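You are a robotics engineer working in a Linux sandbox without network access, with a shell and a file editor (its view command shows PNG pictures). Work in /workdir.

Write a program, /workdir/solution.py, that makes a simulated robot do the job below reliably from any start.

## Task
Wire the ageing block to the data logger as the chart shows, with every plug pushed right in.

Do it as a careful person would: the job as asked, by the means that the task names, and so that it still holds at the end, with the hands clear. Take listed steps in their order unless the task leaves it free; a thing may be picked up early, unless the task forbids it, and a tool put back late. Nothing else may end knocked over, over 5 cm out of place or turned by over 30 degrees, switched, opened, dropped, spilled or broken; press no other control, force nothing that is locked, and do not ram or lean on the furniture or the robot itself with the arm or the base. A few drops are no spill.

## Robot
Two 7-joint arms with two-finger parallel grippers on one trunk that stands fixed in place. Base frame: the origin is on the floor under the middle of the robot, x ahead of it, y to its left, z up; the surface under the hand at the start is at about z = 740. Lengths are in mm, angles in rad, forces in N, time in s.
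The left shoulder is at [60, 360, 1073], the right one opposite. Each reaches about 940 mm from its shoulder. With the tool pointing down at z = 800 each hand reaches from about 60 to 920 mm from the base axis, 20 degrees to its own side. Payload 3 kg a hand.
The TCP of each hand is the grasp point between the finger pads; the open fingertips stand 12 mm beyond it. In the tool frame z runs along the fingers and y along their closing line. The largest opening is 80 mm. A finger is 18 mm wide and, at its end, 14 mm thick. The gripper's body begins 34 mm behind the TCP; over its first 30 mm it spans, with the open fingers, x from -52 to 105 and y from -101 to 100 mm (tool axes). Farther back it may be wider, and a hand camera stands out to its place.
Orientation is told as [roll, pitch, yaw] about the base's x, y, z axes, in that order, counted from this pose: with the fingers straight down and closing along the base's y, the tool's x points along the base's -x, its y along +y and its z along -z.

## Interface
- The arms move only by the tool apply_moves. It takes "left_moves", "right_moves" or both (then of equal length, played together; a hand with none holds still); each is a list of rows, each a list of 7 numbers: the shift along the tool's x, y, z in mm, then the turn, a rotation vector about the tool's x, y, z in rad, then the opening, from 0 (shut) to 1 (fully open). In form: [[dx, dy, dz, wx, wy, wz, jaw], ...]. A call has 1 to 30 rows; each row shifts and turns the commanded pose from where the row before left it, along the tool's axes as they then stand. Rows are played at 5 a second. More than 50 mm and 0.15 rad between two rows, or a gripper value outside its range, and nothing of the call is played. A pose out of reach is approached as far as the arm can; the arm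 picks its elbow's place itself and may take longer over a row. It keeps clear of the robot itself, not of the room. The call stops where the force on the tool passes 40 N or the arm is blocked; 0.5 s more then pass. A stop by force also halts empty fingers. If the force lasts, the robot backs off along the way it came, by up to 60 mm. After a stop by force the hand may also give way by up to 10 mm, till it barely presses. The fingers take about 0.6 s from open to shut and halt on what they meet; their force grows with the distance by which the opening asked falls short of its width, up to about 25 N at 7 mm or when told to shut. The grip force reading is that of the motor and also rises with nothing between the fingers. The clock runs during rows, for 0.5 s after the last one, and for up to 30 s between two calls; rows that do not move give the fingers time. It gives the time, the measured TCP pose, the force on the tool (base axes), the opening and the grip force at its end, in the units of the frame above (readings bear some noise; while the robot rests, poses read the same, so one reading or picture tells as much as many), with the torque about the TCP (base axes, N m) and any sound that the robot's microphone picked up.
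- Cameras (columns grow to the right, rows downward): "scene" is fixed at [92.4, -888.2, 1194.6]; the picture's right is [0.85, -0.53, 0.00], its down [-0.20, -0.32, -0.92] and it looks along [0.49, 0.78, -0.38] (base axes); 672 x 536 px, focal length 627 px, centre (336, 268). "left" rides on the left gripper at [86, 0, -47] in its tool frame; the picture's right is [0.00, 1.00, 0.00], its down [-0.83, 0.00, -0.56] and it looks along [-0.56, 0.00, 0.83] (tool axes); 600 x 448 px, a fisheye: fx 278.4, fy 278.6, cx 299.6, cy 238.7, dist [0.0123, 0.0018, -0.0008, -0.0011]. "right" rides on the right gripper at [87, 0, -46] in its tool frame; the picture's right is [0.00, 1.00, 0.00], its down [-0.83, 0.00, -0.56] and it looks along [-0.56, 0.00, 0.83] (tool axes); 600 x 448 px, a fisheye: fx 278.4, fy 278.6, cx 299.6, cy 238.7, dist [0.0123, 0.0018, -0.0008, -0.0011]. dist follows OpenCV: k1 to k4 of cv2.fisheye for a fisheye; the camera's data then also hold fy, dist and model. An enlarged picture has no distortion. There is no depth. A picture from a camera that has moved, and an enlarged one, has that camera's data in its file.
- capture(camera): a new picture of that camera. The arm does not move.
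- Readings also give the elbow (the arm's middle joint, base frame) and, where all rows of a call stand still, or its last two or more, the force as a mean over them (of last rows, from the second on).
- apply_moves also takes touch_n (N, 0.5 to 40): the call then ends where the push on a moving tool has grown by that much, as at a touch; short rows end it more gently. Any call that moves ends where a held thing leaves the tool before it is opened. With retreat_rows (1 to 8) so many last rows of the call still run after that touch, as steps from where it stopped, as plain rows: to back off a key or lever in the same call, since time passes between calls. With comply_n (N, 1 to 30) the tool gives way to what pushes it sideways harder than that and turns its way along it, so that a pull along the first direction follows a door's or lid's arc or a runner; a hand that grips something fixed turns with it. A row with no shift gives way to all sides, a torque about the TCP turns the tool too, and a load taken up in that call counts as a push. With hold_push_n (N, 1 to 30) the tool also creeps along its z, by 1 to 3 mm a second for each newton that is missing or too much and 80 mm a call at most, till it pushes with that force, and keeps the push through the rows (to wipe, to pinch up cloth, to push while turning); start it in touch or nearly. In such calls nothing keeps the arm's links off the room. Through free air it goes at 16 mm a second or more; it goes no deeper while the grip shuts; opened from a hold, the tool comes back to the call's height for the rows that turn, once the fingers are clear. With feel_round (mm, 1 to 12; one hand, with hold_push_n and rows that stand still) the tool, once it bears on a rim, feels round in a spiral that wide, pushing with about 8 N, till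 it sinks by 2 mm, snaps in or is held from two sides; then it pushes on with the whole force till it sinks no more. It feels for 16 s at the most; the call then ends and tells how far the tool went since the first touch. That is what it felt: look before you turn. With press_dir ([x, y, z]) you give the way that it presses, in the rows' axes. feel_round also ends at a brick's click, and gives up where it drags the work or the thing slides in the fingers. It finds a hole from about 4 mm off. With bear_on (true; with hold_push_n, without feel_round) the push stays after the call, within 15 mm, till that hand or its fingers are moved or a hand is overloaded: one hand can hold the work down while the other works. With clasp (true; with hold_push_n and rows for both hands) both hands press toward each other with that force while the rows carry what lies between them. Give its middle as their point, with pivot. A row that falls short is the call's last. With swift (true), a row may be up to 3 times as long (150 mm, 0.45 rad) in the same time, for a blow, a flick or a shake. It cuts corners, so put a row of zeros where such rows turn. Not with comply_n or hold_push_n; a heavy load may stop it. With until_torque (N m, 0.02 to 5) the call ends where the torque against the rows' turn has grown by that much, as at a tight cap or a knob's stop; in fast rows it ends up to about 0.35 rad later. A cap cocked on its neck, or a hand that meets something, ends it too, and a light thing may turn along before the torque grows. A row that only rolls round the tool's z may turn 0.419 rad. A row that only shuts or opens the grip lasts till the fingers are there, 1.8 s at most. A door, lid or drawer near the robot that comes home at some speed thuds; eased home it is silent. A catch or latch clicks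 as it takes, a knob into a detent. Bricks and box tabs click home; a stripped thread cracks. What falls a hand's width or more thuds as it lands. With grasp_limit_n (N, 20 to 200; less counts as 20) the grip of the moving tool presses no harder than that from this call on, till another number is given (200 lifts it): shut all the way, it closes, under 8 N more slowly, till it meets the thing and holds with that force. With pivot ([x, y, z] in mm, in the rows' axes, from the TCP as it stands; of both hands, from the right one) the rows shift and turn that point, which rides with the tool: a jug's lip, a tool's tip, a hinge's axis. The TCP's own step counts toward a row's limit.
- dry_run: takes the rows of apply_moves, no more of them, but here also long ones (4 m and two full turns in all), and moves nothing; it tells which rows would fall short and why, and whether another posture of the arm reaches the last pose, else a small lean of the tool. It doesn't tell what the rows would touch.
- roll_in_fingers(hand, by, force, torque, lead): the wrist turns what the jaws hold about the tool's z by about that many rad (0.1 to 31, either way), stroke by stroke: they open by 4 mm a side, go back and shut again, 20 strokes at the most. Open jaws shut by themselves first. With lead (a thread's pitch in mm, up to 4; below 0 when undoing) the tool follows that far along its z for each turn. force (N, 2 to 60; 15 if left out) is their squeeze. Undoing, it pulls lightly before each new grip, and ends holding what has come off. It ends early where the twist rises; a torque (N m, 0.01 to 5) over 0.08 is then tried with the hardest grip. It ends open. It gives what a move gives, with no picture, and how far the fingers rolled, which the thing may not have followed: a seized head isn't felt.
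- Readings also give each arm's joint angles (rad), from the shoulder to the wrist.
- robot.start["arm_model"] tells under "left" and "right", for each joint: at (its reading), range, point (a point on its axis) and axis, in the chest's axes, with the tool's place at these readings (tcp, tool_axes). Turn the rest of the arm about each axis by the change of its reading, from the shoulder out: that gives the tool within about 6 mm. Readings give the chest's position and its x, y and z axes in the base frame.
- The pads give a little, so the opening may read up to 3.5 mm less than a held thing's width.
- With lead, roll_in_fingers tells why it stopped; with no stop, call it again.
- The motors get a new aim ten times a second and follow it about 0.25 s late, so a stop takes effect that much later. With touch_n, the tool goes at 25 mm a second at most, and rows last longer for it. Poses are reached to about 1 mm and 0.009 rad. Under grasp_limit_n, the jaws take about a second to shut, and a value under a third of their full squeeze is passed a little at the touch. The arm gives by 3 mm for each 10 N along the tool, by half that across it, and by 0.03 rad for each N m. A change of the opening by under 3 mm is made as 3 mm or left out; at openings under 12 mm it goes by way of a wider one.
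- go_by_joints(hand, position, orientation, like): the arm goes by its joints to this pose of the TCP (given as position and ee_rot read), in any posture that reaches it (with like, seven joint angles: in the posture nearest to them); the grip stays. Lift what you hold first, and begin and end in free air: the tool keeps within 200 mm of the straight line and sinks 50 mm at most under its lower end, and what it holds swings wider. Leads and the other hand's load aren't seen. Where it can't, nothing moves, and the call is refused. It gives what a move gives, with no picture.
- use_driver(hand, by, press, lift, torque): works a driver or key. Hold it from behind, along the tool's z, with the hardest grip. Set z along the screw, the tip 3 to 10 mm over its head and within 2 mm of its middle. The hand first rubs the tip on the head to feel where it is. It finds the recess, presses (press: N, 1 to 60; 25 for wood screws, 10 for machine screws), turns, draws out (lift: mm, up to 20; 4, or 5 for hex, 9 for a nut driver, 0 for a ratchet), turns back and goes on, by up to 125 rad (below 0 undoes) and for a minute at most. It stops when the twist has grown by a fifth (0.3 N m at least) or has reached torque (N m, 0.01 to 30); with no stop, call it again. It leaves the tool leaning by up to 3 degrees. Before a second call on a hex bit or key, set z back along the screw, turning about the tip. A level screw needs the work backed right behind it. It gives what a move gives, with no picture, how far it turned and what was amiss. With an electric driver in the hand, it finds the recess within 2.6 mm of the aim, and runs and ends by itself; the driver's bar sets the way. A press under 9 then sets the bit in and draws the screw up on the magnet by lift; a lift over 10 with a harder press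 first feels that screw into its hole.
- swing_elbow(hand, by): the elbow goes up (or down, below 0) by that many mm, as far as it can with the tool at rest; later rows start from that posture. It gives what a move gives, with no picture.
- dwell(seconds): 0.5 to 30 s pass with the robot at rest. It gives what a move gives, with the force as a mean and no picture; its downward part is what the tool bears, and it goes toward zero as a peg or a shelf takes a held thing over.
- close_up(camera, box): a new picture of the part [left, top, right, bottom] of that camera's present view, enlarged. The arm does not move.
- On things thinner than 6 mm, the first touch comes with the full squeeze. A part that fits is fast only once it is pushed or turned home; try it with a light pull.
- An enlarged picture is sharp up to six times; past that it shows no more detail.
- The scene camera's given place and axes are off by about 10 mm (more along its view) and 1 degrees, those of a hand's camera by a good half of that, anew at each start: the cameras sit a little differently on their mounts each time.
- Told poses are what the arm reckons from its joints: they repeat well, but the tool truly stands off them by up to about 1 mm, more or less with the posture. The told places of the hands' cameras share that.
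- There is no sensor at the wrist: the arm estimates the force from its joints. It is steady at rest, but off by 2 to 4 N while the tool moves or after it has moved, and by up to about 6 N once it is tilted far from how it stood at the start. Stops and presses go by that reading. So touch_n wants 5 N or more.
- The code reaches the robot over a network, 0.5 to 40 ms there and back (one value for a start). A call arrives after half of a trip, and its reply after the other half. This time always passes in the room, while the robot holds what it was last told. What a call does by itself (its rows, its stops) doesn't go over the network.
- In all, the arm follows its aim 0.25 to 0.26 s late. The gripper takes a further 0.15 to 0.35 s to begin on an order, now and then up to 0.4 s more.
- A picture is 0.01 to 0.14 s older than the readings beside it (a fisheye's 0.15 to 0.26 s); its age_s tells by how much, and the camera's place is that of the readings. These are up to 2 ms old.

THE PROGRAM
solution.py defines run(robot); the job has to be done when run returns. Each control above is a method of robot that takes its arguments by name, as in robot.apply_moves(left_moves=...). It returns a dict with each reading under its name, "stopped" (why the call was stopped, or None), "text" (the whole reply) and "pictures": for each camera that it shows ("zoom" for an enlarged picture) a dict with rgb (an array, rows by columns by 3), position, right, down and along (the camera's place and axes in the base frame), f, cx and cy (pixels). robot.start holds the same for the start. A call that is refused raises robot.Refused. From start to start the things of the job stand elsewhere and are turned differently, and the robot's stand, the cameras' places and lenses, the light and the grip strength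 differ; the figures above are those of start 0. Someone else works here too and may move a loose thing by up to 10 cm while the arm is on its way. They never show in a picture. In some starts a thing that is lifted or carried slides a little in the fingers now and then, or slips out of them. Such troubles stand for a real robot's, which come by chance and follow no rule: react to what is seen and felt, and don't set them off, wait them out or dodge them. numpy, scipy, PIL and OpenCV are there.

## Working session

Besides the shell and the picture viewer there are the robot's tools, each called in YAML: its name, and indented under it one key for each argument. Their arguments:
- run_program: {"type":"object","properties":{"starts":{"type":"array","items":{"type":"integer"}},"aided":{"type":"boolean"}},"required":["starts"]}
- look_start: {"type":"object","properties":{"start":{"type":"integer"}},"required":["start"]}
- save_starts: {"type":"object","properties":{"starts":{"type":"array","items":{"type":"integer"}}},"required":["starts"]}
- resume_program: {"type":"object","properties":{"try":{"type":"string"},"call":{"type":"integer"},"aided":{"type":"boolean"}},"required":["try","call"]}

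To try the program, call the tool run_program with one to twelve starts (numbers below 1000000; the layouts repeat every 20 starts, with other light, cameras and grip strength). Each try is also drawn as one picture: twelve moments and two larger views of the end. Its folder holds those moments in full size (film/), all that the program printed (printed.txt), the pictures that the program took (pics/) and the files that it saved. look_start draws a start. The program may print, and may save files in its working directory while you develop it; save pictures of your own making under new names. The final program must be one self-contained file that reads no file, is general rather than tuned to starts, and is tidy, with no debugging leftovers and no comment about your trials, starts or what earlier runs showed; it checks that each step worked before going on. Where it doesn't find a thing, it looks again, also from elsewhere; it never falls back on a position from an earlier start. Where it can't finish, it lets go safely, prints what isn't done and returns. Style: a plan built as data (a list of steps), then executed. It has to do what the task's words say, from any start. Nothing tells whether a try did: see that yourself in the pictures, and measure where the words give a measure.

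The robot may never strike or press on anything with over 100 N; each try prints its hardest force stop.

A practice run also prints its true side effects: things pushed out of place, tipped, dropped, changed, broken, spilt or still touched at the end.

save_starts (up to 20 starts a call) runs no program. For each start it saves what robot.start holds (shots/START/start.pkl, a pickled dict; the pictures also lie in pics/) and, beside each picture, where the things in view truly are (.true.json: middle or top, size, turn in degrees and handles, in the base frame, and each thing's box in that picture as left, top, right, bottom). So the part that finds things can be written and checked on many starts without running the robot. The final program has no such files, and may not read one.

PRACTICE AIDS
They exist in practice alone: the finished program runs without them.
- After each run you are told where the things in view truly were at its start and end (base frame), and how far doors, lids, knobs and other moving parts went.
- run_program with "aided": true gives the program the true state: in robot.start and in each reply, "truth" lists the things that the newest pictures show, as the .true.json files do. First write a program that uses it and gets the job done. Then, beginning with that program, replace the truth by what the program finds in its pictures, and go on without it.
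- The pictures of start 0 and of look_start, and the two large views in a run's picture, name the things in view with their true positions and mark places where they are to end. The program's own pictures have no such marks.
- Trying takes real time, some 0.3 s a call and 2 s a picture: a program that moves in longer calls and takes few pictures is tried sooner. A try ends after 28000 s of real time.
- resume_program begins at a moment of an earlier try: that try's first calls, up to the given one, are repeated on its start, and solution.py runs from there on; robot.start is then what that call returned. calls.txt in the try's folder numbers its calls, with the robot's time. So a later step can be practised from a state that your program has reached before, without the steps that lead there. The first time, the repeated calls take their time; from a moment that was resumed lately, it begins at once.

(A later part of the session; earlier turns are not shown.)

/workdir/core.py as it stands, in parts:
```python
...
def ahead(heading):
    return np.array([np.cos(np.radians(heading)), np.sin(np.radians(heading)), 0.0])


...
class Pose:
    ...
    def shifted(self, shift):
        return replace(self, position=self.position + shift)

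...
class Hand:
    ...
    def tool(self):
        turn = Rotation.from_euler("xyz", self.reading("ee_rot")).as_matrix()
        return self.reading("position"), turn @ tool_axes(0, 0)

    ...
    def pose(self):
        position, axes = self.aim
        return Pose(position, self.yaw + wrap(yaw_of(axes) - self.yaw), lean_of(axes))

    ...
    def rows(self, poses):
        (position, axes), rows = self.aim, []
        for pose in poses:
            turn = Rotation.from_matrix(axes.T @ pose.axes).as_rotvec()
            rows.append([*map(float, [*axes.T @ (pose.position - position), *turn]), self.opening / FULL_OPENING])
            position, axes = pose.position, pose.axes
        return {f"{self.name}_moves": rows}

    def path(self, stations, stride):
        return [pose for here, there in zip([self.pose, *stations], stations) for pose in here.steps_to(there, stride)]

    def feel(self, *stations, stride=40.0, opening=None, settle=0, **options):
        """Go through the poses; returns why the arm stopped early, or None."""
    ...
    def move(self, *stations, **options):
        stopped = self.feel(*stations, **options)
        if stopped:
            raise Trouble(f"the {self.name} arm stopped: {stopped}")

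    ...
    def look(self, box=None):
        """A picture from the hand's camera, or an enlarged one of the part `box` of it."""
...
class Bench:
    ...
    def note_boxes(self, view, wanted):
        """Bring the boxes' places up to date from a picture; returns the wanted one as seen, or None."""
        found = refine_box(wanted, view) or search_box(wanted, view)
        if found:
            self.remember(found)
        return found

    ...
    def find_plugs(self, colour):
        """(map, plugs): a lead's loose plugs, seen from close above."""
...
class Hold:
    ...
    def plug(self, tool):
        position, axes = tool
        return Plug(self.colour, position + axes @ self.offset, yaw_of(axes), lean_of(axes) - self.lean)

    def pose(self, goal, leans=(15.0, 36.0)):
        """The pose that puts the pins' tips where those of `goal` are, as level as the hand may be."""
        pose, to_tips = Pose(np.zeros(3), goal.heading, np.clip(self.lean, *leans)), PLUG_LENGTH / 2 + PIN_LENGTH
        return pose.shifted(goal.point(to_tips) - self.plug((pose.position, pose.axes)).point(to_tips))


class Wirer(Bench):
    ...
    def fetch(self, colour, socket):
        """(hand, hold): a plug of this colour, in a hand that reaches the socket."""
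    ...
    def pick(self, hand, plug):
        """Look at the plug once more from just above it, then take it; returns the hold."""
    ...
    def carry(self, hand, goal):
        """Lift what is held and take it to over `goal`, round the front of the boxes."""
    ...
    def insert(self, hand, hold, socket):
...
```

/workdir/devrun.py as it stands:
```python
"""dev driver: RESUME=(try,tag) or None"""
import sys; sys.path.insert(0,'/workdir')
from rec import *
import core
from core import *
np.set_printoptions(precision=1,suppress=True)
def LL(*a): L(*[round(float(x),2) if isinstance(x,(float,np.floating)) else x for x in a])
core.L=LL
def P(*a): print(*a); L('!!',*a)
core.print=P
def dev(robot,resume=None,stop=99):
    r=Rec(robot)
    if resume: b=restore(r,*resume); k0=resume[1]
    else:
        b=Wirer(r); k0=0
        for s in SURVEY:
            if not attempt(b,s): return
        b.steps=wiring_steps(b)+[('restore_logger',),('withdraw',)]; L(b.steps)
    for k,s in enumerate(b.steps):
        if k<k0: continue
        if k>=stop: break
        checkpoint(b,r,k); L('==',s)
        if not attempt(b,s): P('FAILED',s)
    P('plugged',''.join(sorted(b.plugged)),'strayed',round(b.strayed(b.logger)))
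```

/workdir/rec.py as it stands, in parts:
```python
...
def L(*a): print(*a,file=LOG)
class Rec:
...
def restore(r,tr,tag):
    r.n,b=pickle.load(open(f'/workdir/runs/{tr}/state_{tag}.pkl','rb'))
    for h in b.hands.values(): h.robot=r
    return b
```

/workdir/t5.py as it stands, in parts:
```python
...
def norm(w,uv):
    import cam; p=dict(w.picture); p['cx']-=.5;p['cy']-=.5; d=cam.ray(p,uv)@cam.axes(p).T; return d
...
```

resume_program:
  try: "022_start10"
  call: 34
  aided: true

```text
start 10: the program ran to its end; ended at 145 s after 53 calls; force stops 0; side effects: tc green a is still touched; picture: runs/023_start10/film.png
truly, at the start (base frame, mm): red lead middle [432.0, -389.0, 742.0]; red plug middle [560.0, -343.0, 746.0], turned -71.0 degrees; red plug middle [577.0, -390.0, 746.0], turned -71.0 degrees; yellow lead middle [397.0, 279.0, 743.0]; yellow plug middle [503.0, 371.0, 746.0], turned -58.0 degrees; yellow plug middle [529.0, 328.0, 747.0], turned -58.0 degrees; green lead middle [393.0, 29.0, 742.0]; green plug middle [474.0, -86.0, 746.0], turned -155.0 degrees; green plug middle [429.0, -107.0, 746.0], turned -155.0 degrees; blue lead middle [426.0, 273.0, 745.0]; blue plug middle [568.0, 276.0, 746.0], turned -93.0 degrees; blue plug middle [558.0, 225.0, 746.0], turned -96.0 degrees; black lead middle [354.0, -451.0, 740.0]; black plug middle [495.0, -440.0, 746.0], turned -96.0 degrees; black plug middle [490.0, -490.0, 746.0], turned -96.0 degrees; ageing block middle [640.0, 47.0, 800.0], turned -94.0 degrees
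truly, at the end (base frame, mm): red lead middle [432.0, -389.0, 742.0]; red plug middle [560.0, -343.0, 746.0], turned -71.0 degrees; red plug middle [577.0, -390.0, 746.0], turned -71.0 degrees; yellow lead middle [397.0, 279.0, 743.0]; yellow plug middle [529.0, 328.0, 747.0], turned -58.0 degrees; green lead middle [379.0, -227.0, 750.0]; green plug middle [526.0, -222.0, 785.0], turned -92.0 degrees; green plug middle [497.0, -235.0, 746.0], turned -67.0 degrees; blue lead middle [426.0, 273.0, 745.0]; blue plug middle [568.0, 276.0, 746.0], turned -93.0 degrees; blue plug middle [558.0, 225.0, 746.0], turned -96.0 degrees; black lead middle [354.0, -451.0, 740.0]; black plug middle [495.0, -440.0, 746.0], turned -96.0 degrees; black plug middle [490.0, -490.0, 746.0], turned -96.0 degrees; data logger middle [625.0, -185.0, 790.0], turned -92.0 degrees; ageing block middle [640.0, 47.0, 800.0], turned -94.0 degrees
```

```bash
cd /workdir && ./lg 023_start10 12 80 520
```

```text
#45  l 6 [503.8,-221.5,795.4] [0,-20,-2] F [0.9,-0.2,-0.4] w 20.8  
#46  l 3 [514.8,-221.6,795.4] [0,-20,-2] F [-1.8,-1.4,-0.1] w 20.8  
#47  l 3 [521.0,-221.9,795.3] [0,-20,-2] F [-3.9,1.0,0.0] w 20.8  
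#48  l 2 [534.3,-222.1,795.3] [0,-19,-2] F [-2.1,0.3,0.0] w 20.8 stopped in row 2 (left hand): it sank and bears again,or is held from two sides; the commanded pose is now the measured one 
OFF 0 0 gap [ 4.7 -0.2  0.2] t 2.799999999999997 time_s: 85.0 | left_position: [534.3,-222.1,795.3] | left_ee_rot: [0.003,-0.338,-0.03] | left_force: [-2.1,0.3,0.0] | left_mean force: [-7.19,1.54,-0.06] | left_ft_torque: [0.09,-0.16,0.09] | left_gripper_width: 20.8 | left_grip_force: 40.7 | left_joint angles: [0.182,1.388,1.18,1.384,-1.663,1.215,1.58] | left_elbow: [358.1,228.1,1098.9] | right_position: [370.4,-469.9,1020.0] | right_ee_rot: [0.002,0.002,0.0] | right_
#49  capture left
[([545.0,-222.0,785.0],-92.0,90),([624.0,-185.0,790.0],-92.0,0)]
#50  l 5 [514.6,-221.9,795.0] [0,-19,-2] F [1.8,-1.3,-0.5] w 20.8  
#51  capture left
[([525.0,-222.0,785.0],-92.0,90),([624.0,-185.0,790.0],-92.0,0)]
#52  l 1 [514.2,-221.4,798.2] [0,-20,-2] F [1.1,-0.4,-1.4] w 20.8  
#53  l 3 [520.4,-221.9,798.7] [0,-20,-2] F [-0.9,0.7,0.2] w 20.8  
#54  l 2 [534.5,-221.7,796.0] [0,-18,-2] F [-2.5,-0.9,0.0] w 20.8 stopped in row 2 (left hand): it sank and bears again,or is held from two sides; the commanded pose is now the measured one 
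OFF 0 3.5 gap [ 4.5 -0.6 -0.4] t 5.3999999999999915 time_s: 93.8 | left_position: [534.5,-221.7,796.0] | left_ee_rot: [0.002,-0.318,-0.038] | left_force: [-2.5,-0.9,0.0] | left_mean force: [-8.17,0.32,-0.73] | left_ft_torque: [0.17,-0.14,0.16] | left_gripper_width: 20.8 | left_grip_force: 40.9 | left_joint angles: [0.185,1.374,1.162,1.379,-1.623,1.196,1.557] | left_elbow: [356.9,227.0,1103.1] | right_position: [370.3,-469.9,1020.0] | right_ee_rot: [0.002,0.002,0.0] | ri
#55  capture left
[([545.0,-222.0,786.0],-92.0,88),([624.0,-185.0,790.0],-92.0,0)]
#56  l 6 [515.0,-220.6,795.5] [0,-18,-2] F [0.0,-0.4,-0.2] w 20.8  
#57  capture left
[([525.0,-221.0,785.0],-92.0,88),([624.0,-185.0,790.0],-92.0,0)]
#58  l 1 [515.9,-221.3,792.2] [0,-20,-2] F [-0.7,0.2,-0.3] w 20.8  
#59  l 3 [521.6,-221.6,791.3] [0,-20,-2] F [-1.7,-0.3,-0.1] w 20.8  
#60  l 2 [534.5,-221.7,795.6] [0,-19,-2] F [-2.3,0.4,-1.0] w 20.8 stopped in row 2 (left hand): it sank and bears again,or is held from two sides; the commanded pose is now the measured one 
OFF 0 -3.5 gap [ 5.7 -0.2 -0.1] t 5.299999999999997 time_s: 102.8 | left_position: [534.5,-221.7,795.6] | left_ee_rot: [0.003,-0.331,-0.04] | left_force: [-2.3,0.4,-1.0] | left_mean force: [-7.4,1.02,0.06] | left_ft_torque: [0.0,-0.35,-0.05] | left_gripper_width: 20.8 | left_grip_force: 40.9 | left_joint angles: [0.195,1.351,1.134,1.384,-1.609,1.175,1.566] | left_elbow: [356.1,224.9,1108.1] | right_position: [370.3,-469.9,1020.0] | right_ee_rot: [0.002,0.002,0.0] | righ
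#61  capture left
[([545.0,-222.0,785.0],-92.0,89),([624.0,-185.0,790.0],-92.0,0)]
#62  l 6 [515.0,-220.5,795.5] [0,-19,-2] F [-0.1,-1.1,0.6] w 20.8  
#63  capture left
[([525.0,-221.0,785.0],-92.0,89),([624.0,-185.0,790.0],-92.0,0)]
#64  l 1 [516.5,-217.7,795.2] [0,-20,-2] F [-0.9,-0.4,-1.3] w 20.8  
#65  l 3 [522.6,-217.6,795.1] [0,-20,-2] F [-1.4,0.3,-0.2] w 20.8  
#66  l 2 [534.6,-221.4,795.4] [0,-19,-3] F [-3.0,1.4,0.8] w 20.8 stopped in row 2 (left hand): it sank and bears again,or is held from two sides; the commanded pose is now the measured one 
OFF 3.5 0 gap [ 6.1 -0.1  0.1] t 3.4000000000000057 time_s: 109.9 | left_position: [534.6,-221.4,795.4] | left_ee_rot: [-0.002,-0.333,-0.045] | left_force: [-3.0,1.4,0.8] | left_mean force: [-7.84,-0.81,-0.14] | left_ft_torque: [0.15,-0.32,0.02] | left_gripper_width: 20.8 | left_grip_force: 41.3 | left_joint angles: [0.197,1.337,1.115,1.391,-1.597,1.154,1.566] | left_elbow: [354.9,225.1,1110.9] | right_position: [370.3,-469.9,1020.0] | right_ee_rot: [0.002,0.002,0.0] | 
#67  capture left
[([545.0,-222.0,785.0],-93.0,89),([624.0,-185.0,790.0],-92.0,0)]
#68  l 5 [514.9,-220.1,794.9] [0,-19,-3] F [2.1,-1.1,-0.8] w 20.8  
#69  capture left
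[([525.0,-220.0,785.0],-93.0,89),([624.0,-185.0,790.0],-92.0,0)]
#70  l 2 [515.4,-222.0,800.9] [0,-20,-2] F [-0.7,0.2,-1.3] w 20.8  
#71  l 3 [521.7,-221.1,801.1] [0,-20,-2] F [-1.3,0.2,-1.1] w 20.8  
#72  l 2 [534.2,-222.1,796.0] [0,-18,-2] F [-1.9,-1.1,-0.7] w 20.8 stopped in row 2 (left hand): it sank and bears again,or is held from two sides; the commanded pose is now the measured one 
OFF 0 5.5 gap [ 5.7  0.3 -0.4] t 7.200000000000003 time_s: 120.7 | left_position: [534.2,-222.1,796.0] | left_ee_rot: [0.002,-0.321,-0.038] | left_force: [-1.9,-1.1,-0.7] | left_mean force: [-7.89,0.81,-0.43] | left_ft_torque: [-0.17,-0.27,-0.13] | left_gripper_width: 20.8 | left_grip_force: 41.2 | left_joint angles: [0.213,1.318,1.091,1.381,-1.555,1.143,1.56] | left_elbow: [353.1,221.9,1115.2] | right_position: [370.4,-469.8,1020.0] | right_ee_rot: [0.002,0.002,0.0]
#73  capture left
[([545.0,-222.0,786.0],-92.0,89),([625.0,-185.0,790.0],-92.0,0)]
#74  l 5 [514.7,-221.6,796.0] [0,-18,-2] F [2.0,0.3,-1.0] w 20.8  
#75  capture left
[([525.0,-222.0,786.0],-92.0,88),([624.0,-185.0,790.0],-92.0,0)]
#76  l 2 [515.9,-221.0,789.9] [0,-20,-2] F [-0.5,-1.2,0.1] w 20.8  
#77  l 3 [521.6,-221.5,789.5] [0,-20,-2] F [-1.1,0.3,0.2] w 20.8  
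#78  l 2 [534.8,-222.2,795.1] [0,-20,-2] F [-3.6,-0.2,0.0] w 20.8 stopped in row 2 (left hand): it sank and bears again,or is held from two sides; the commanded pose is now the measured one 
OFF 0 -5.5 gap [5.1 0.1 0.3] t 8.200000000000003 time_s: 132.5 | left_position: [534.8,-222.2,795.1] | left_ee_rot: [0.002,-0.346,-0.035] | left_force: [-3.6,-0.2,0.0] | left_mean force: [-8.21,0.39,-0.16] | left_ft_torque: [0.13,-0.49,-0.06] | left_gripper_width: 20.8 | left_grip_force: 40.9 | left_joint angles: [0.23,1.29,1.051,1.388,-1.545,1.115,1.581] | left_elbow: [350.0,218.9,1121.0] | right_position: [370.4,-469.9,1020.0] | right_ee_rot: [0.002,0.002,0.0] | ri
#79  capture left
[([545.0,-222.0,785.0],-92.0,90),([625.0,-185.0,790.0],-92.0,0)]
#80  l 6 [515.7,-221.8,794.8] [0,-20,-2] F [0.6,-0.1,0.6] w 20.8  
#81  capture left
[([526.0,-222.0,785.0],-92.0,90),([625.0,-185.0,790.0],-92.0,0)]
#82  l 1 [516.0,-225.3,798.2] [0,-20,-2] F [-0.6,2.4,-0.5] w 20.8  
#83  l 3 [522.0,-224.6,799.1] [0,-20,-2] F [-1.6,-0.5,-0.6] w 20.8  
#84  l 2 [535.2,-222.5,795.4] [0,-19,-2] F [-3.2,-1.2,-1.0] w 20.8 stopped in row 2 (left hand): it sank and bears again,or is held from two sides; the commanded pose is now the measured one 
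OFF -3 3 gap [5.1 0.2 0.1] t 7.0 time_s: 143.1 | left_position: [535.2,-222.5,795.4] | left_ee_rot: [-0.002,-0.337,-0.031] | left_force: [-3.2,-1.2,-1.0] | left_mean force: [-7.88,0.76,0.19] | left_ft_torque: [-0.04,-0.36,-0.1] | left_gripper_width: 20.8 | left_grip_force: 40.8 | left_joint angles: [0.241,1.272,1.026,1.384,-1.51,1.094,1.578] | left_elbow: [348.9,217.0,1124.9] | right_position: [370.4,-470.0,1020.0] | right_ee_rot: [0.002,0.002,0.0] | 
#85  capture left
[([546.0,-223.0,785.0],-92.0,89),([625.0,-185.0,790.0],-92.0,0)]
#86  l 5 [515.5,-221.3,795.0] [0,-19,-2] F [0.5,0.1,0.0] w 20.8  
#87  capture left
[([526.0,-222.0,785.0],-92.0,89),([625.0,-185.0,790.0],-92.0,0)]
```

```bash
cd /workdir
cat > solution.py <<'EOF'
import sys; sys.path.insert(0,'/workdir')
from devrun import *
def tp(r,h):
    P=[t for t in r.truth if 'plug' in t['name'] and np.linalg.norm(np.array(t['centre'])-h.tool[0])<30]
    lg=[t for t in r.truth if t['name']=='data logger']
    g=[round((np.array(lg[0]['centre'])-p['centre'])@ahead(lg[0]['yaw']+90)-73,1) for p in P if lg]
    return [(t['centre'],t['yaw'],t['tilt']) for t in P+lg],'TRUEGAP',g
def run(robot):
    r=Rec(robot); b=restore(r,'022_start10',0)
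    h,hold=b.fetch('green','4')
    b.carry(h,hold.pose(b.seat('4',gap=60))); b.note_boxes(h.look(),b.logger)
    h.move(hold.pose(b.seat('4',gap=35)).at(110),hold.pose(b.seat('4',gap=35)),stride=15)
    for sock,F in(('4',16),('4',20),('4',28),('5',16),('5',20),('5',28),('1',16),('1',20),('1',28)):
        h.move(hold.pose(b.seat(sock,gap=60)).at(110),stride=20,settle=2); b.note_boxes(h.look(),b.logger)
        seat=b.seat(sock); way=ahead(seat.heading)
        at=lambda g: hold.pose(replace(seat,centre=seat.centre-g*way))
        gap=lambda: (seat.centre-hold.plug(h.tool).centre)@seat.axes
        h.move(at(30),stride=15); h.move(at(18),stride=5,settle=1)
        t0=h.reply['time_s']
        h.reply=r.apply_moves(**h.rows([h.pose]*2),hold_push_n=F,feel_round=10,press_dir=(way@h.aim[1]).tolist())
        h.aim=h.tool
        L('PUSH',sock,F,'gap',gap(),'t',h.reply['time_s']-t0,h.reply['left_mean force'],[k for k in h.reply if not k.startswith(('left','right'))],h.reply['text'][-330:].replace('\n',' | '))
        v=h.look(); L(tp(r,h))
        for k in range(3): h.feel(h.pose.shifted(-2*way),stride=4,settle=2)
        h.feel(h.pose.shifted(-24*way),stride=4); h.look(); L(tp(r,h))
EOF
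```

```text
(no output)
```

resume_program:
  try: "022_start10"
  call: 34
  aided: true

```text
start 10: the program crashed; ended at 155 s after 59 calls; force stops 0; side effects: tc green a is still touched; picture: runs/024_start10/film.png
truly, at the start (base frame, mm): red lead middle [432.0, -389.0, 742.0]; red plug middle [560.0, -343.0, 746.0], turned -71.0 degrees; red plug middle [577.0, -390.0, 746.0], turned -71.0 degrees; yellow lead middle [397.0, 279.0, 743.0]; yellow plug middle [503.0, 371.0, 746.0], turned -58.0 degrees; yellow plug middle [529.0, 328.0, 747.0], turned -58.0 degrees; green lead middle [393.0, 29.0, 742.0]; green plug middle [474.0, -86.0, 746.0], turned -155.0 degrees; green plug middle [429.0, -107.0, 746.0], turned -155.0 degrees; blue lead middle [426.0, 273.0, 745.0]; blue plug middle [568.0, 276.0, 746.0], turned -93.0 degrees; blue plug middle [558.0, 225.0, 746.0], turned -96.0 degrees; black lead middle [354.0, -451.0, 740.0]; black plug middle [495.0, -440.0, 746.0], turned -96.0 degrees; black plug middle [490.0, -490.0, 746.0], turned -96.0 degrees; ageing block middle [640.0, 47.0, 800.0], turned -94.0 degrees
truly, at the end (base frame, mm): red lead middle [432.0, -389.0, 742.0]; red plug middle [560.0, -343.0, 746.0], turned -71.0 degrees; red plug middle [577.0, -390.0, 746.0], turned -71.0 degrees; yellow lead middle [397.0, 279.0, 743.0]; yellow plug middle [503.0, 371.0, 746.0], turned -58.0 degrees; yellow plug middle [529.0, 328.0, 747.0], turned -58.0 degrees; green lead middle [454.0, -309.0, 751.0]; green plug middle [595.0, -278.0, 794.0], turned -76.0 degrees; green plug middle [582.0, -312.0, 746.0], turned -80.0 degrees; blue lead middle [426.0, 273.0, 745.0]; blue plug middle [568.0, 276.0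, 746.0], turned -93.0 degrees; blue plug middle [558.0, 225.0, 746.0], turned -96.0 degrees; black lead middle [354.0, -451.0, 740.0]; black plug middle [495.0, -440.0, 746.0], turned -96.0 degrees; black plug middle [490.0, -490.0, 746.0], turned -96.0 degrees; data logger middle [681.0, -177.0, 790.0], turned -75.0 degrees
Traceback (most recent call last):
  File "solution.py", line 18, in run
    h.move(at(30),stride=15); h.move(at(18),stride=5,settle=1)
                              ~~~~~~^^^^^^^^^^^^^^^^^^^^^^^^^^
  File "/workdir/core.py", line 770, in move
    raise Trouble(f"the {self.name} arm stopped: {stopped}")
core.Trouble: the left arm stopped: it fell short
```

```bash
cd /workdir && ./lg 024_start10 12 120 620 | grep -v capture | sed 's/| right_joint.*chest axes[^|]*//; s/; the commanded pose is now the measured one//'
```

```text
#45  l 6 [503.9,-220.9,795.3] [0,-20,-2] F [-0.6,-0.6,2.3] w 21.2  
#46  l 6 [478.3,-219.7,849.8] [0,-21,-2] F [1.1,-1.0,-0.7] w 21.2  
#48  l 5 [507.9,-221.6,795.2] [0,-21,-2] F [-0.9,0.2,0.5] w 21.2  
#49  l 4 [520.3,-221.5,795.1] [0,-20,-2] F [-1.8,-0.2,0.3] w 21.2  
#50  l 2 [534.3,-221.9,795.4] [0,-19,-1] F [-2.0,-0.5,0.7] w 21.2 stopped in row 2 (left hand): it sank and bears again,or is held from two sides 
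PUSH 4 16 gap [ 4.3 -0.3 -0.5] t 3.0 [-9.23,2.41,0.22] ['stopped','text','time_s','the left tool went since the first touch','chest position','chest axes','stopped in row 2 (left hand)','truth','pictures']  about the tool's z of: [5.061,-0.524] | the left tool went since the first touch: [8.3,-0.5,0.5] | chest position: [-0.3,0.1,1073.0] | chest axes: [[1.0,0.0,0.0001],[0.0,1.0,0.0],[-0.0001,0.0,1.0]] | stopped in row 2 (left hand): it sank and bears again,or is held from two sides
([([546.0,-222.0,785.0],-92.0,89),([624.0,-185.0,790.0],-92.0,0)],'TRUEGAP',[np.float64(3.7)])
#52  l 3 [533.0,-222.0,795.1] [0,-19,-1] F [0.5,1.2,-0.4] w 21.2  
#53  l 3 [531.2,-221.8,795.3] [0,-19,-1] F [3.8,0.2,-0.9] w 21.2  
#54  l 3 [529.1,-221.9,795.3] [0,-19,-1] F [2.7,0.5,0.7] w 21.2  
#55  l 7 [504.1,-221.1,795.3] [0,-19,-1] F [1.7,-0.8,-0.1] w 21.2  
([([516.0,-221.0,786.0],-92.0,89),([624.0,-185.0,790.0],-92.0,0)],'TRUEGAP',[np.float64(33.7)])
#57  l 6 [478.9,-220.1,850.2] [0,-20,-2] F [-0.1,-1.3,-2.6] w 21.2  
#59  l 5 [508.6,-221.3,794.8] [0,-20,-2] F [-1.3,-0.3,0.6] w 21.2  
#60  l 4 [520.1,-221.3,794.7] [0,-20,-2] F [-2.1,-0.1,0.1] w 21.2  
#61  l 2 [539.2,-222.4,795.1] [0,-19,-1] F [-3.3,-0.9,-0.9] w 21.2 stopped in row 2 (left hand): it sank and bears again,or is held from two sides ['heard: snap']
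PUSH 4 20 gap [-0.6  0.3 -0.2] t 3.5 [-11.28,1.92,-0.07] ['stopped','text','time_s','the left tool went since the first touch','chest position','chest axes','heard','stopped in row 2 (left hand)','truth','pictures']  the tool's z of: [5.061,-0.524] | the left tool went since the first touch: [14.3,-0.5,0.3] | chest position: [-0.2,0.1,1073.0] | chest axes: [[1.0,0.0,0.0],[0.0,1.0,0.0],[0.0,0.0,1.0]] | heard: snap | stopped in row 2 (left hand): it sank and bears again,or is held from two sides
([([551.0,-222.0,785.0],-92.0,89),([625.0,-185.0,790.0],-92.0,0)],'TRUEGAP',[np.float64(-0.3)])
#63  l 3 [539.1,-222.4,795.1] [0,-19,-1] F [0.7,-1.9,-0.9] w 21.2  
#64  l 3 [538.9,-222.3,795.1] [0,-19,-2] F [4.5,-2.1,-0.5] w 21.2  
#65  l 3 [538.6,-222.1,795.2] [0,-19,-2] F [7.8,-5.9,-2.0] w 21.2  
#66  l 7 [510.0,-221.9,794.9] [0,-19,-2] F [0.7,-0.9,-0.5] w 21.2  ['heard: pop']
([([521.0,-222.0,785.0],-92.0,89),([625.0,-185.0,790.0],-92.0,0)],'TRUEGAP',[np.float64(29.6)])
#68  l 6 [476.9,-220.3,850.0] [0,-20,-2] F [-1.3,0.2,-1.3] w 21.2  
#70  l 5 [508.3,-221.8,794.9] [0,-20,-2] F [-0.2,-0.4,1.4] w 21.2  
#71  l 4 [520.7,-221.9,794.2] [0,-20,-2] F [-2.2,-1.6,-0.6] w 21.2  
#72  l 2 [594.4,-231.8,794.5] [0,-16,6] F [-2.7,-1.7,0.3] w 21.2 stopped in row 2 (left hand): it sank and bears again,or is held from two sides ['heard: snap']
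PUSH 4 28 gap [-54.5   6.6   0.8] t 7.900000000000006 [-14.55,-1.24,0.57] ['stopped','text','time_s','the left tool went since the first touch','chest position','chest axes','heard','stopped in row 2 (left hand)','truth','pictures']  the tool's z of: [5.061,-0.524] | the left tool went since the first touch: [65.8,-9.4,0.3] | chest position: [-0.1,0.1,1073.0] | chest axes: [[1.0,0.0,0.0],[0.0,1.0,0.0],[0.0,0.0,1.0]] | heard: snap | stopped in row 2 (left hand): it sank and bears again,or is held from two sides
([([605.0,-231.0,785.0],-84.0,90),([671.0,-180.0,790.0],-80.0,0)],'TRUEGAP',[np.float64(0.9)])
#74  l 3 [594.3,-231.8,794.5] [0,-16,6] F [2.2,-3.1,-0.2] w 21.2  
#75  l 3 [593.9,-231.4,794.4] [0,-16,6] F [5.8,-3.8,-1.2] w 21.2  
#76  l 3 [592.5,-230.8,794.5] [0,-16,5] F [7.5,-3.1,-2.5] w 21.2  
#77  l 7 [565.4,-230.7,794.0] [0,-16,5] F [0.7,-0.3,0.0] w 21.2  ['heard: pop']
([([576.0,-229.0,785.0],-84.0,90),([668.0,-179.0,790.0],-82.0,0)],'TRUEGAP',[np.float64(25.1)])
#79  l 8 [476.9,-261.7,849.8] [0,-20,-2] F [-0.3,-0.5,-0.8] w 20.8  
#81  l 7 [563.9,-274.5,794.7] [0,-20,8] F [-1.4,0.6,-0.6] w 20.8  
#82  l 4 [577.1,-273.3,795.3] [0,-20,8] F [-1.4,-0.4,-0.6] w 20.8  
#83  l 2 [604.5,-270.9,801.3] [0,-19,9] F [-6.8,-2.1,-0.6] w 20.8  ['left hand out of reach,approached as far as the arm can: row 2 (row 2: the arm is stretched; short by 0.0 mm and 0.0 rad)']
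PUSH 5 16 gap [-9.1  1.1 -6.4] t 12.300000000000011 [-8.57,-1.48,-0.14] ['stopped','text','time_s','the left tool went since the first touch','chest position','chest axes','truth','pictures']  
([([614.0,-269.0,792.0],-81.0,100),([681.0,-177.0,790.0],-75.0,0)],'TRUEGAP',[np.float64(15.5)])
#85  l 3 [604.2,-269.3,800.1] [0,-19,9] F [-3.3,-2.1,-0.9] w 20.8  
#86  l 3 [604.1,-269.0,800.1] [0,-19,10] F [-2.4,-1.4,-0.7] w 20.8  
#87  l 3 [603.2,-269.8,801.0] [0,-19,10] F [-1.9,-1.3,0.3] w 20.8  
#88  l 7 [579.5,-273.5,800.8] [0,-19,10] F [1.9,-0.5,-1.4] w 20.8  
([([589.0,-272.0,792.0],-81.0,99),([681.0,-177.0,790.0],-75.0,0)],'TRUEGAP',[np.float64(40.5)])
#90  l 6 [535.8,-279.2,849.6] [0,-20,8] F [1.8,-1.5,-0.2] w 20.8  
#92  l 6 [581.5,-282.8,803.3] [0,-21,14] F [1.0,-0.8,-0.4] w 20.8  ['left hand out of reach,approached as far as the arm can: row 6 (row 6: the arm is stretched; short by 13.0 mm and 0.017 rad)']
#93  l 5 [585.1,-280.9,803.0] [0,-21,14] F [-1.0,0.0,-0.7] w 20.8  ['left hand out of reach,approached as far as the arm can: row 2 (row 2: the arm is stretched; short by 5.0 mm and 0.0 rad)']
```

```bash
cd /workdir
grep -n "heard" runs/022_start10/log.txt | cut -c1-160
cat > solution.py <<'EOF'
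import sys; sys.path.insert(0,'/workdir')
from devrun import *
def tp(r,h):
    P=[t for t in r.truth if 'plug' in t['name'] and np.linalg.norm(np.array(t['centre'])-h.tool[0])<30]
    lg=[t for t in r.truth if t['name']=='data logger']
    g=[float(round((np.array(lg[0]['centre'])-p['centre'])@ahead(lg[0]['yaw']+90)-73,1)) for p in P if lg]
    return [(t['centre'],t['yaw'],t['tilt']) for t in P+lg],'TRUEGAP',g
def run(robot):
    r=Rec(robot); b=restore(r,'022_start10',0)
    table,plugs=b.find_plugs('red'); h=b.hands['right']
    hold=b.pick(h,plugs[0])
    b.carry(h,hold.pose(b.seat('4',gap=60))); b.note_boxes(h.look(),b.logger)
    for sock,st in(('5',2),('1',2),('5',2),('1',2),('2',2),('3',2)):
        h.move(hold.pose(b.seat(sock,gap=60)).at(110),stride=20,settle=2); b.note_boxes(h.look(),b.logger)
        seat=b.seat(sock); way=ahead(seat.heading)
        at=lambda g: hold.pose(replace(seat,centre=seat.centre-g*way))
        gap=lambda: (seat.centre-hold.plug(h.tool).centre)@seat.axes
        h.move(at(30),stride=15); h.move(at(18),stride=5,settle=1)
        h.reply=r.apply_moves(**h.rows([h.pose]*2),hold_push_n=10,feel_round=10,press_dir=(way@h.aim[1]).tolist())
        h.aim=h.tool
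        L('PUSH',sock,'gap',gap())
        p0=h.pose
        for k in range(1,11):
            h.feel(p0.shifted(st*k*way),stride=4,settle=1)
            if h.reply.get('heard'): L(repr(h.reply['heard'])); break
        v=h.look(); L(tp(r,h))
        h.feel(h.pose.shifted(-40*way),stride=4); h.look(); L(tp(r,h))
EOF
```

```text
946:#703 connect/insert r 4 [591.7, -267.7, 796.0] [0, -15, 4] F [-12.3, 0.2, 9.7] w 20.8  ['heard: snap']
1252:#926 connect/insert l 3 [598.8, 84.4, 790.8] [0, -29, -3] F [-9.3, 0.2, 5.6] w 21.2  ['heard: snap']
```

resume_program:
  try: "022_start10"
  call: 34
  aided: true

```text
start 10: the program ran to its end; ended at 156 s after 75 calls; force stops 0; side effects: tc red b is still touched; picture: runs/025_start10/film.png
truly, at the start (base frame, mm): red lead middle [432.0, -389.0, 742.0]; red plug middle [560.0, -343.0, 746.0], turned -71.0 degrees; red plug middle [577.0, -390.0, 746.0], turned -71.0 degrees; yellow lead middle [397.0, 279.0, 743.0]; yellow plug middle [503.0, 371.0, 746.0], turned -58.0 degrees; yellow plug middle [529.0, 328.0, 747.0], turned -58.0 degrees; green lead middle [393.0, 29.0, 742.0]; green plug middle [474.0, -86.0, 746.0], turned -155.0 degrees; green plug middle [429.0, -107.0, 746.0], turned -155.0 degrees; blue lead middle [426.0, 273.0, 745.0]; blue plug middle [568.0, 276.0, 746.0], turned -93.0 degrees; blue plug middle [558.0, 225.0, 746.0], turned -96.0 degrees; black lead middle [354.0, -451.0, 740.0]; black plug middle [495.0, -440.0, 746.0], turned -96.0 degrees; black plug middle [490.0, -490.0, 746.0], turned -96.0 degrees; ageing block middle [640.0, 47.0, 800.0], turned -94.0 degrees
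truly, at the end (base frame, mm): red lead middle [382.0, -200.0, 749.0]; red plug middle [480.0, -308.0, 746.0], turned -128.0 degrees; red plug middle [516.0, -180.0, 784.0], turned -93.0 degrees; yellow lead middle [397.0, 279.0, 743.0]; yellow plug middle [503.0, 371.0, 746.0], turned -58.0 degrees; yellow plug middle [529.0, 328.0, 747.0], turned -58.0 degrees; green lead middle [393.0, 29.0, 742.0]; green plug middle [474.0, -86.0, 746.0], turned -155.0 degrees; green plug middle [429.0, -107.0, 746.0], turned -155.0 degrees; blue lead middle [426.0, 273.0, 745.0]; blue plug middle [568.0, 276.0, 746.0], turned -93.0 degrees; blue plug middle [558.0, 225.0, 746.0], turned -96.0 degrees; black lead middle [354.0, -451.0, 740.0]; black plug middle [495.0, -440.0, 746.0], turned -96.0 degrees; black plug middle [490.0, -490.0, 746.0], turned -96.0 degrees; data logger middle [624.0, -185.0, 790.0], turned -92.0 degrees
```

```bash
cd /workdir && ./lg 025_start10 12 120 220 | grep -v capture | sed 's/stopped in row 2 (right hand)://; s/; the commanded pose is now the measured one//'
```

```text
#46  r 5 [507.2,-260.6,794.7] [0,-20,-2] F [2.6,0.0,0.8] w 21.2  
#47  r 4 [518.9,-260.4,794.8] [0,-20,-2] F [0.9,0.7,1.4] w 21.2  
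#48  r 2 [533.0,-261.4,794.3] [0,-20,-2] F [-1.2,0.3,0.8] w 21.2  it sank and bears again,or is held from two sides 
PUSH 5 gap [4.2 0.1 0.3]
#49  r 2 [533.0,-261.3,794.4] [0,-19,-2] F [-6.5,-0.1,1.9] w 21.2  
#50  r 2 [536.1,-261.6,794.5] [0,-20,-2] F [-7.8,1.7,0.0] w 21.2  
#51  r 2 [538.0,-261.6,794.5] [0,-19,-3] F [-10.7,-0.3,1.1] w 21.2  ['heard: snap']
'snap'
([([549.0,-262.0,785.0],-92.0,90),([624.0,-185.0,790.0],-92.0,0)],'TRUEGAP',[-0.7])
#53  r 10 [501.1,-259.7,793.6] [0,-20,-3] F [1.0,-0.5,0.7] w 21.2  ['heard: pop']
([([512.0,-260.0,784.0],-92.0,90),([624.0,-185.0,790.0],-92.0,0)],'TRUEGAP',[36.3])
#55  r 11 [484.4,-99.8,849.6] [0,-20,-2] F [0.6,0.2,0.1] w 21.2  
#57  r 5 [514.4,-101.2,794.2] [0,-20,-2] F [-1.1,0.7,0.0] w 21.2  
#58  r 4 [525.6,-101.6,794.6] [0,-20,-2] F [-0.7,-0.3,-0.5] w 21.2  
#59  r 2 [538.2,-101.8,794.3] [-1,-20,-2] F [-0.9,1.7,-1.7] w 21.2  it sank and bears again,or is held from two sides 
PUSH 1 gap [5.4 0.1 0.2]
#60  r 2 [538.3,-101.8,794.4] [0,-20,-2] F [-7.4,1.1,1.0] w 21.2  
#61  r 2 [539.2,-101.5,794.4] [0,-20,-2] F [-14.1,1.2,1.7] w 21.2  
#62  r 2 [543.5,-101.5,794.3] [0,-20,-2] F [-10.9,0.6,0.5] w 21.2  ['heard: snap']
'snap'
([([554.0,-102.0,785.0],-92.0,90),([624.0,-185.0,790.0],-92.0,0)],'TRUEGAP',[-0.1])
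#64  r 11 [507.6,-100.5,793.6] [0,-20,-2] F [-1.2,-1.2,-1.3] w 21.2  ['heard: pop']
([([518.0,-101.0,784.0],-92.0,90),([624.0,-185.0,790.0],-92.0,0)],'TRUEGAP',[35.9])
#66  r 11 [478.6,-260.0,849.7] [0,-20,-2] F [1.0,0.8,0.9] w 21.2  
#68  r 5 [508.2,-261.1,794.1] [0,-20,-2] F [-0.1,1.1,-0.5] w 21.2  
#69  r 4 [520.4,-261.4,794.1] [0,-21,-2] F [1.1,1.1,0.7] w 21.2  
#70  r 2 [533.2,-261.5,794.2] [0,-20,-2] F [-0.6,-0.3,0.0] w 21.2  it sank and bears again,or is held from two sides 
PUSH 5 gap [ 4.5 -0.   0.3]
#71  r 2 [533.2,-261.5,794.3] [0,-20,-2] F [-6.1,-0.7,1.4] w 21.2  
#72  r 2 [533.9,-261.4,794.6] [0,-19,-2] F [-13.4,-0.1,2.4] w 21.2  
#73  r 2 [538.1,-261.7,794.3] [0,-20,-2] F [-12.0,0.7,4.8] w 21.2  ['heard: snap']
'snap'
([([549.0,-262.0,785.0],-92.0,90),([624.0,-185.0,790.0],-92.0,0)],'TRUEGAP',[-0.7])
#75  r 11 [502.1,-259.8,793.0] [0,-20,-2] F [-0.3,3.2,-2.5] w 21.2  ['heard: pop']
([([513.0,-260.0,784.0],-92.0,90),([624.0,-185.0,790.0],-92.0,0)],'TRUEGAP',[35.3])
#77  r 11 [485.4,-100.1,849.6] [0,-20,-2] F [-1.4,0.0,-0.3] w 21.2  
#79  r 5 [513.7,-100.7,793.9] [0,-20,-2] F [-0.1,0.6,0.8] w 21.2  
#80  r 4 [525.9,-101.7,795.0] [0,-20,-2] F [-1.5,0.2,-0.6] w 21.2  
#81  r 2 [538.7,-101.9,794.5] [0,-19,-1] F [0.5,0.5,1.1] w 21.2  it sank and bears again,or is held from two sides 
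PUSH 1 gap [4.8 0.1 0.1]
#82  r 2 [538.7,-101.8,794.6] [0,-19,-1] F [-5.7,-0.4,2.4] w 21.2  
#83  r 2 [539.4,-101.9,794.7] [0,-19,-1] F [-11.3,-0.7,3.9] w 21.2  
#84  r 2 [543.1,-101.9,794.2] [0,-19,-2] F [-12.2,-1.5,2.8] w 21.2  ['heard: snap']
'snap'
([([554.0,-102.0,785.0],-91.0,90),([624.0,-185.0,790.0],-92.0,0)],'TRUEGAP',[-0.1])
#86  r 10 [506.5,-101.0,793.4] [0,-19,-1] F [0.0,-0.6,0.4] w 21.2  ['heard: pop']
([([517.0,-101.0,784.0],-91.0,90),([624.0,-185.0,790.0],-92.0,0)],'TRUEGAP',[36.9])
#88  r 6 [483.6,-140.3,850.3] [0,-20,-2] F [-1.5,0.5,-1.2] w 21.2  
#90  r 5 [513.2,-140.5,794.5] [0,-20,-2] F [0.1,-1.2,-1.2] w 21.2  
#91  r 4 [524.3,-141.5,793.9] [0,-20,-2] F [-0.4,-0.5,0.1] w 21.2  
#92  r 2 [536.8,-141.5,794.0] [0,-20,-2] F [-1.5,-1.0,-0.2] w 21.2  it sank and bears again,or is held from two sides 
PUSH 2 gap [ 5.3 -0.1  0.5]
#93  r 2 [536.9,-141.5,794.0] [0,-20,-2] F [-6.6,-0.1,0.5] w 21.2  
#94  r 2 [537.7,-141.6,794.0] [0,-20,-2] F [-13.1,0.4,1.6] w 21.2  
#95  r 2 [542.0,-141.5,794.0] [0,-20,-2] F [-9.9,-0.1,0.7] w 21.2  ['heard: snap']
'snap'
([([553.0,-142.0,785.0],-92.0,90),([624.0,-185.0,790.0],-92.0,0)],'TRUEGAP',[-0.5])
#97  r 10 [505.8,-140.0,793.1] [0,-20,-2] F [0.3,0.7,0.0] w 21.2  ['heard: pop']
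([([517.0,-140.0,784.0],-92.0,91),([624.0,-185.0,790.0],-92.0,0)],'TRUEGAP',[35.5])
#99  r 6 [482.3,-179.7,849.3] [0,-20,-2] F [-1.4,0.2,0.8] w 21.2  
#101  r 5 [511.8,-180.2,794.4] [0,-20,-2] F [-0.5,-0.8,-1.0] w 21.2  
#102  r 4 [523.0,-180.5,794.2] [0,-20,-2] F [-1.1,-0.4,-2.6] w 21.2  
#103  r 2 [535.5,-181.1,794.2] [-1,-20,-3] F [0.4,1.2,-0.4] w 21.2  it sank and bears again,or is held from two sides 
PUSH 3 gap [5.3 0.  0.3]
#104  r 2 [535.6,-181.2,794.3] [0,-19,-3] F [-6.2,1.7,1.5] w 21.2  
#105  r 2 [536.4,-181.1,794.2] [0,-19,-3] F [-11.9,2.4,2.7] w 21.2  
#106  r 2 [540.7,-181.4,794.0] [0,-20,-3] F [-11.0,1.8,3.0] w 21.2  ['heard: snap']
'snap'
([([551.0,-182.0,785.0],-92.0,90),([624.0,-185.0,790.0],-92.0,0)],'TRUEGAP',[0.1])
#108  r 11 [504.9,-179.9,793.2] [0,-20,-3] F [0.5,1.2,0.7] w 21.2  ['heard: pop']
([([516.0,-180.0,784.0],-93.0,91),([624.0,-185.0,790.0],-92.0,0)],'TRUEGAP',[35.1])
```

```bash
cd /workdir
./lg 022_start10 577 592 260; ./lg 022_start10 780 793 260;  ./lg 022_start10 1152 1172 200; ./lg 022_start10 1318 1340 200
```

```text
#428 attempt/recover l 2 [543.3,133.3,905.0] [0,-12,-4] F [-0.4,-0.8,-1.9] w 27.2  
#429 attempt/recover r 1 [368.8,-469.7,1020.5] [0,0,0] F [0.8,0.3,-0.3] w 80.0  
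#430 find_plugs/map_round l 6 [539.9,147.6,974.1] [0,15,0] F [-0.9,-0.2,-1.7] w 79.6  
#431 find_plugs/map_round capture left
#432 fetch/pick l 10 [369.1,469.1,1019.4] [0,0,0] F [-0.8,-1.7,0.7] w 79.6  
#433 fetch/pick r 18 [372.2,118.2,840.2] [0,-20,55] F [-0.6,-2.3,-0.2] w 30.0  
#434 fetch/pick capture right
   pick [377.1 124.2 746.5] 54.53 [3.1 0.9 0. ] -1.11 0.51
#435 fetch/pick r 3 [375.9,119.5,780.0] [0,-20,54] F [0.8,0.1,0.3] w 30.0  
#436 fetch/pick r 6 [376.5,119.5,756.2] [0,-20,53] F [-1.8,1.4,-0.3] w 30.0  
#437 pick/set_opening r 5 [376.5,119.6,756.2] [0,-20,53] F [-1.7,1.3,-0.3] w 21.2  
#438 insert/carry r 15 [455.8,133.9,849.5] [0,-20,19] F [-0.6,2.1,1.5] w 21.2  ['right hand out of reach,approached as far as the arm can: row 10 (row 10: joint 1,2 at its end (1 is at the shoulder); short by 17.0 mm and 0.122 rad)']
!! connect red A: the right arm stopped: it fell short
#439 attempt/recover l 1 [369.2,469.4,1019.8] [0,0,0] F [0.0,0.4,0.2] w 79.6  
#440 attempt/recover r 7 [400.0,114.3,849.0] [0,-20,19] F [0.5,1.7,-1.1] w 21.2  
#441 recover/lay_down r 4 [398.6,114.6,778.3] [0,-20,19] F [0.7,0.9,1.2] w 21.2  
#577 attempt/recover l 2 [558.6,21.2,905.3] [0,-12,-9] F [-0.8,-0.4,-2.5] w 27.2  
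#578 attempt/recover r 1 [370.0,-469.5,1020.7] [0,0,0] F [1.1,0.7,-0.7] w 30.4  
#579 nudge/relocate l 13 [370.9,470.4,1020.2] [0,0,0] F [-0.1,-0.9,-0.9] w 27.2  
#580 nudge/relocate r 11 [455.0,-181.6,889.8] [0,-38,-1] F [0.3,-0.4,-0.9] w 30.4  
#581 nudge/relocate capture right
#582 make_room/nudge r 7 [565.6,-124.2,905.3] [0,12,-1] F [3.2,0.3,0.9] w 0.0  
#583 make_room/nudge r 8 [565.7,-124.0,825.4] [0,12,-1] F [-0.2,-1.7,1.0] w 0.0  
#584 make_room/nudge r 6 [581.0,-121.8,829.7] [0,12,-2] F [-15.0,3.3,6.1] w 0.0  
#585 make_room/nudge r 5 [574.1,-124.8,904.8] [0,12,-2] F [1.6,-0.7,-0.8] w 0.0  
#586 nudge/relocate r 9 [456.0,-182.0,889.6] [0,-38,-2] F [0.3,1.6,0.2] w 0.0  
#587 nudge/relocate capture right
#588 find_plugs/map_round r 9 [433.2,-260.7,924.6] [0,-28,-1] F [-0.2,1.0,-0.4] w 0.0  ["right hand out of reach,approached as far as the arm can: row 3 (row 3: the arm would meet the robot's body; short by 20.0 mm and 0.035 rad)"]
!! connect blue D: the right arm stopped: it fell short
#589 attempt/recover l 1 [370.8,469.9,1020.3] [0,0,0] F [0.5,1.3,-0.3] w 27.2  
#852 attempt/recover l 1 [370.4,470.7,1017.4] [0,0,0] F [-0.7,-0.6,-1.5] w 11.2  
#853 attempt/recover r 2 [565.3,-29.4,904.9] [0,-12,-6] F [1.4,1.2,0.1] w 27.2  
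#854 find_plugs/map_round r 6 [554.5,-33.7,973.9] [0,15,0] F [1.6,-0.6,-0.5] w 80.0  
#855 find_plugs/map_round capture right
   draw [608.8 -35.  746.5] -6.78 by left Pose(position=array([565.1,-31.5,755.5]),yaw=np.float64(9.224489465363973),lean=20) 44 to Plug(colour='black',centre=array([555.6,-49.3,746.5]),heading=15,pit
#856 draw_out/pull r 12 [370.5,-470.8,1018.7] [0,0,0] F [0.4,-0.2,-1.1] w 80.0  
#857 draw_out/pull l 15 [564.9,-30.6,823.9] [0,-20,9] F [-1.6,1.4,-0.6] w 20.4  
#858 draw_out/pull l 3 [565.4,-32.8,795.8] [-1,-21,10] F [-5.1,1.4,4.3] w 20.0 FORCE48
!! connect black E: the left arm stopped: FORCE48
#859 attempt/recover l 6 [566.0,-32.9,903.8] [1,-21,9] F [-0.9,-0.6,-3.3] w 20.4  
#860 attempt/recover r 1 [370.4,-470.7,1019.0] [0,0,0] F [2.4,-1.5,-0.3] w 80.0  
#861 find_plugs/map_round l 14 [370.9,469.4,1022.1] [0,0,0] F [0.1,1.2,-2.2] w 20.4  
#862 find_plugs/map_round r 14 [567.9,-49.3,972.5] [0,15,0] F [2.2,1.2,0.8] w 80.0  
#863 find_plugs/map_round capture right
   draw [606.9 -34.9 746.5] -3.98 by left Pose(position=array([563.1,-33.9,755.5]),yaw=np.float64(12.024254890118755),lean=20) 44 to Plug(colour='black',centre=array([553.8,-49.1,746.5]),heading=15,pi
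#864 draw_out/pull r 12 [368.5,-469.4,1020.3] [0,-1,0] F [0.4,0.5,0.3] w 80.0  
#865 draw_out/pull l 15 [563.2,-33.9,825.4] [0,-20,12] F [-0.3,-0.2,-1.2] w 20.4  
#866 draw_out/pull l 3 [563.6,-34.9,795.1] [-1,-21,13] F [-2.5,-0.6,4.1] w 20.0 FORCE40
!! connect black E: the left arm stopped: FORCE40
#867 attempt/recover l 6 [564.5,-36.2,902.3] [0,-21,12] F [-0.7,0.5,-1.3] w 20.4  
#868 attempt/recover r 1 [368.8,-469.6,1020.6] [0,0,0] F [0.6,0.4,1.4] w 80.0  
#979 fetch/pick capture right
   pick [489.5 119.3 746.5] 5.52 [ 2.2 -0.1  0. ] 0.12 0.39
#980 fetch/pick r 3 [485.7,117.7,780.6] [0,-20,6] F [1.3,1.0,0.0] w 30.4  
#981 fetch/pick r 6 [484.8,118.0,765.9] [0,-20,6] F [-0.5,1.7,1.3] w 30.4 TOUCH5
!! connect yellow 1: the fingers met something above the yellow plug
#982 attempt/recover l 1 [370.0,470.0,1019.9] [0,0,0] F [0.0,-0.6,-0.2] w 80.0  
#983 attempt/recover r 7 [484.3,118.5,904.6] [0,-20,6] F [0.1,1.7,-1.4] w 30.4  
!! FAILED ('connect','yellow','1')
== checkpoint 10 call 983
== ('restore_logger',)
#984 nudge/relocate r 10 [506.1,-193.0,890.8] [0,-38,5] F [1.6,0.3,-2.9] w 30.4  
#985 nudge/relocate capture right
!! restore_logger: the logger cannot be shifted the way it has to go
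#986 attempt/recover l 1 [370.1,469.8,1019.9] [0,0,0] F [-0.9,-0.4,-2.1] w 80.0  
#987 attempt/recover r 1 [506.0,-192.9,905.1] [0,-38,4] F [1.7,0.3,-2.4] w 30.4  
#988 nudge/relocate r 7 [488.1,-91.0,890.3] [0,-38,-29] F [-0.2,0.2,-1.5] w 30.4  
#989 nudge/relocate capture right
!! restore_logger: the logger cannot be shifted the way it has to go
#990 attempt/recover l 1 [370.0,470.0,1019.9] [0,0,0] F [-2.2,0.4,-0.3] w 80.0  
#991 attempt/recover r 1 [488.1,-90.8,904.7] [0,-38,-29] F [0.9,-0.2,-1.0] w 30.4  
#992 nudge/relocate r 3 [487.2,-90.7,890.3] [0,-38,-29] F [1.0,1.3,0.5] w 30.4  
#993 nudge/relocate capture right
#994 restore_logger/nudge r 7 [545.3,-213.1,906.0] [0,12,-29] F [1.4,0.5,-0.7] w 0.0  
```

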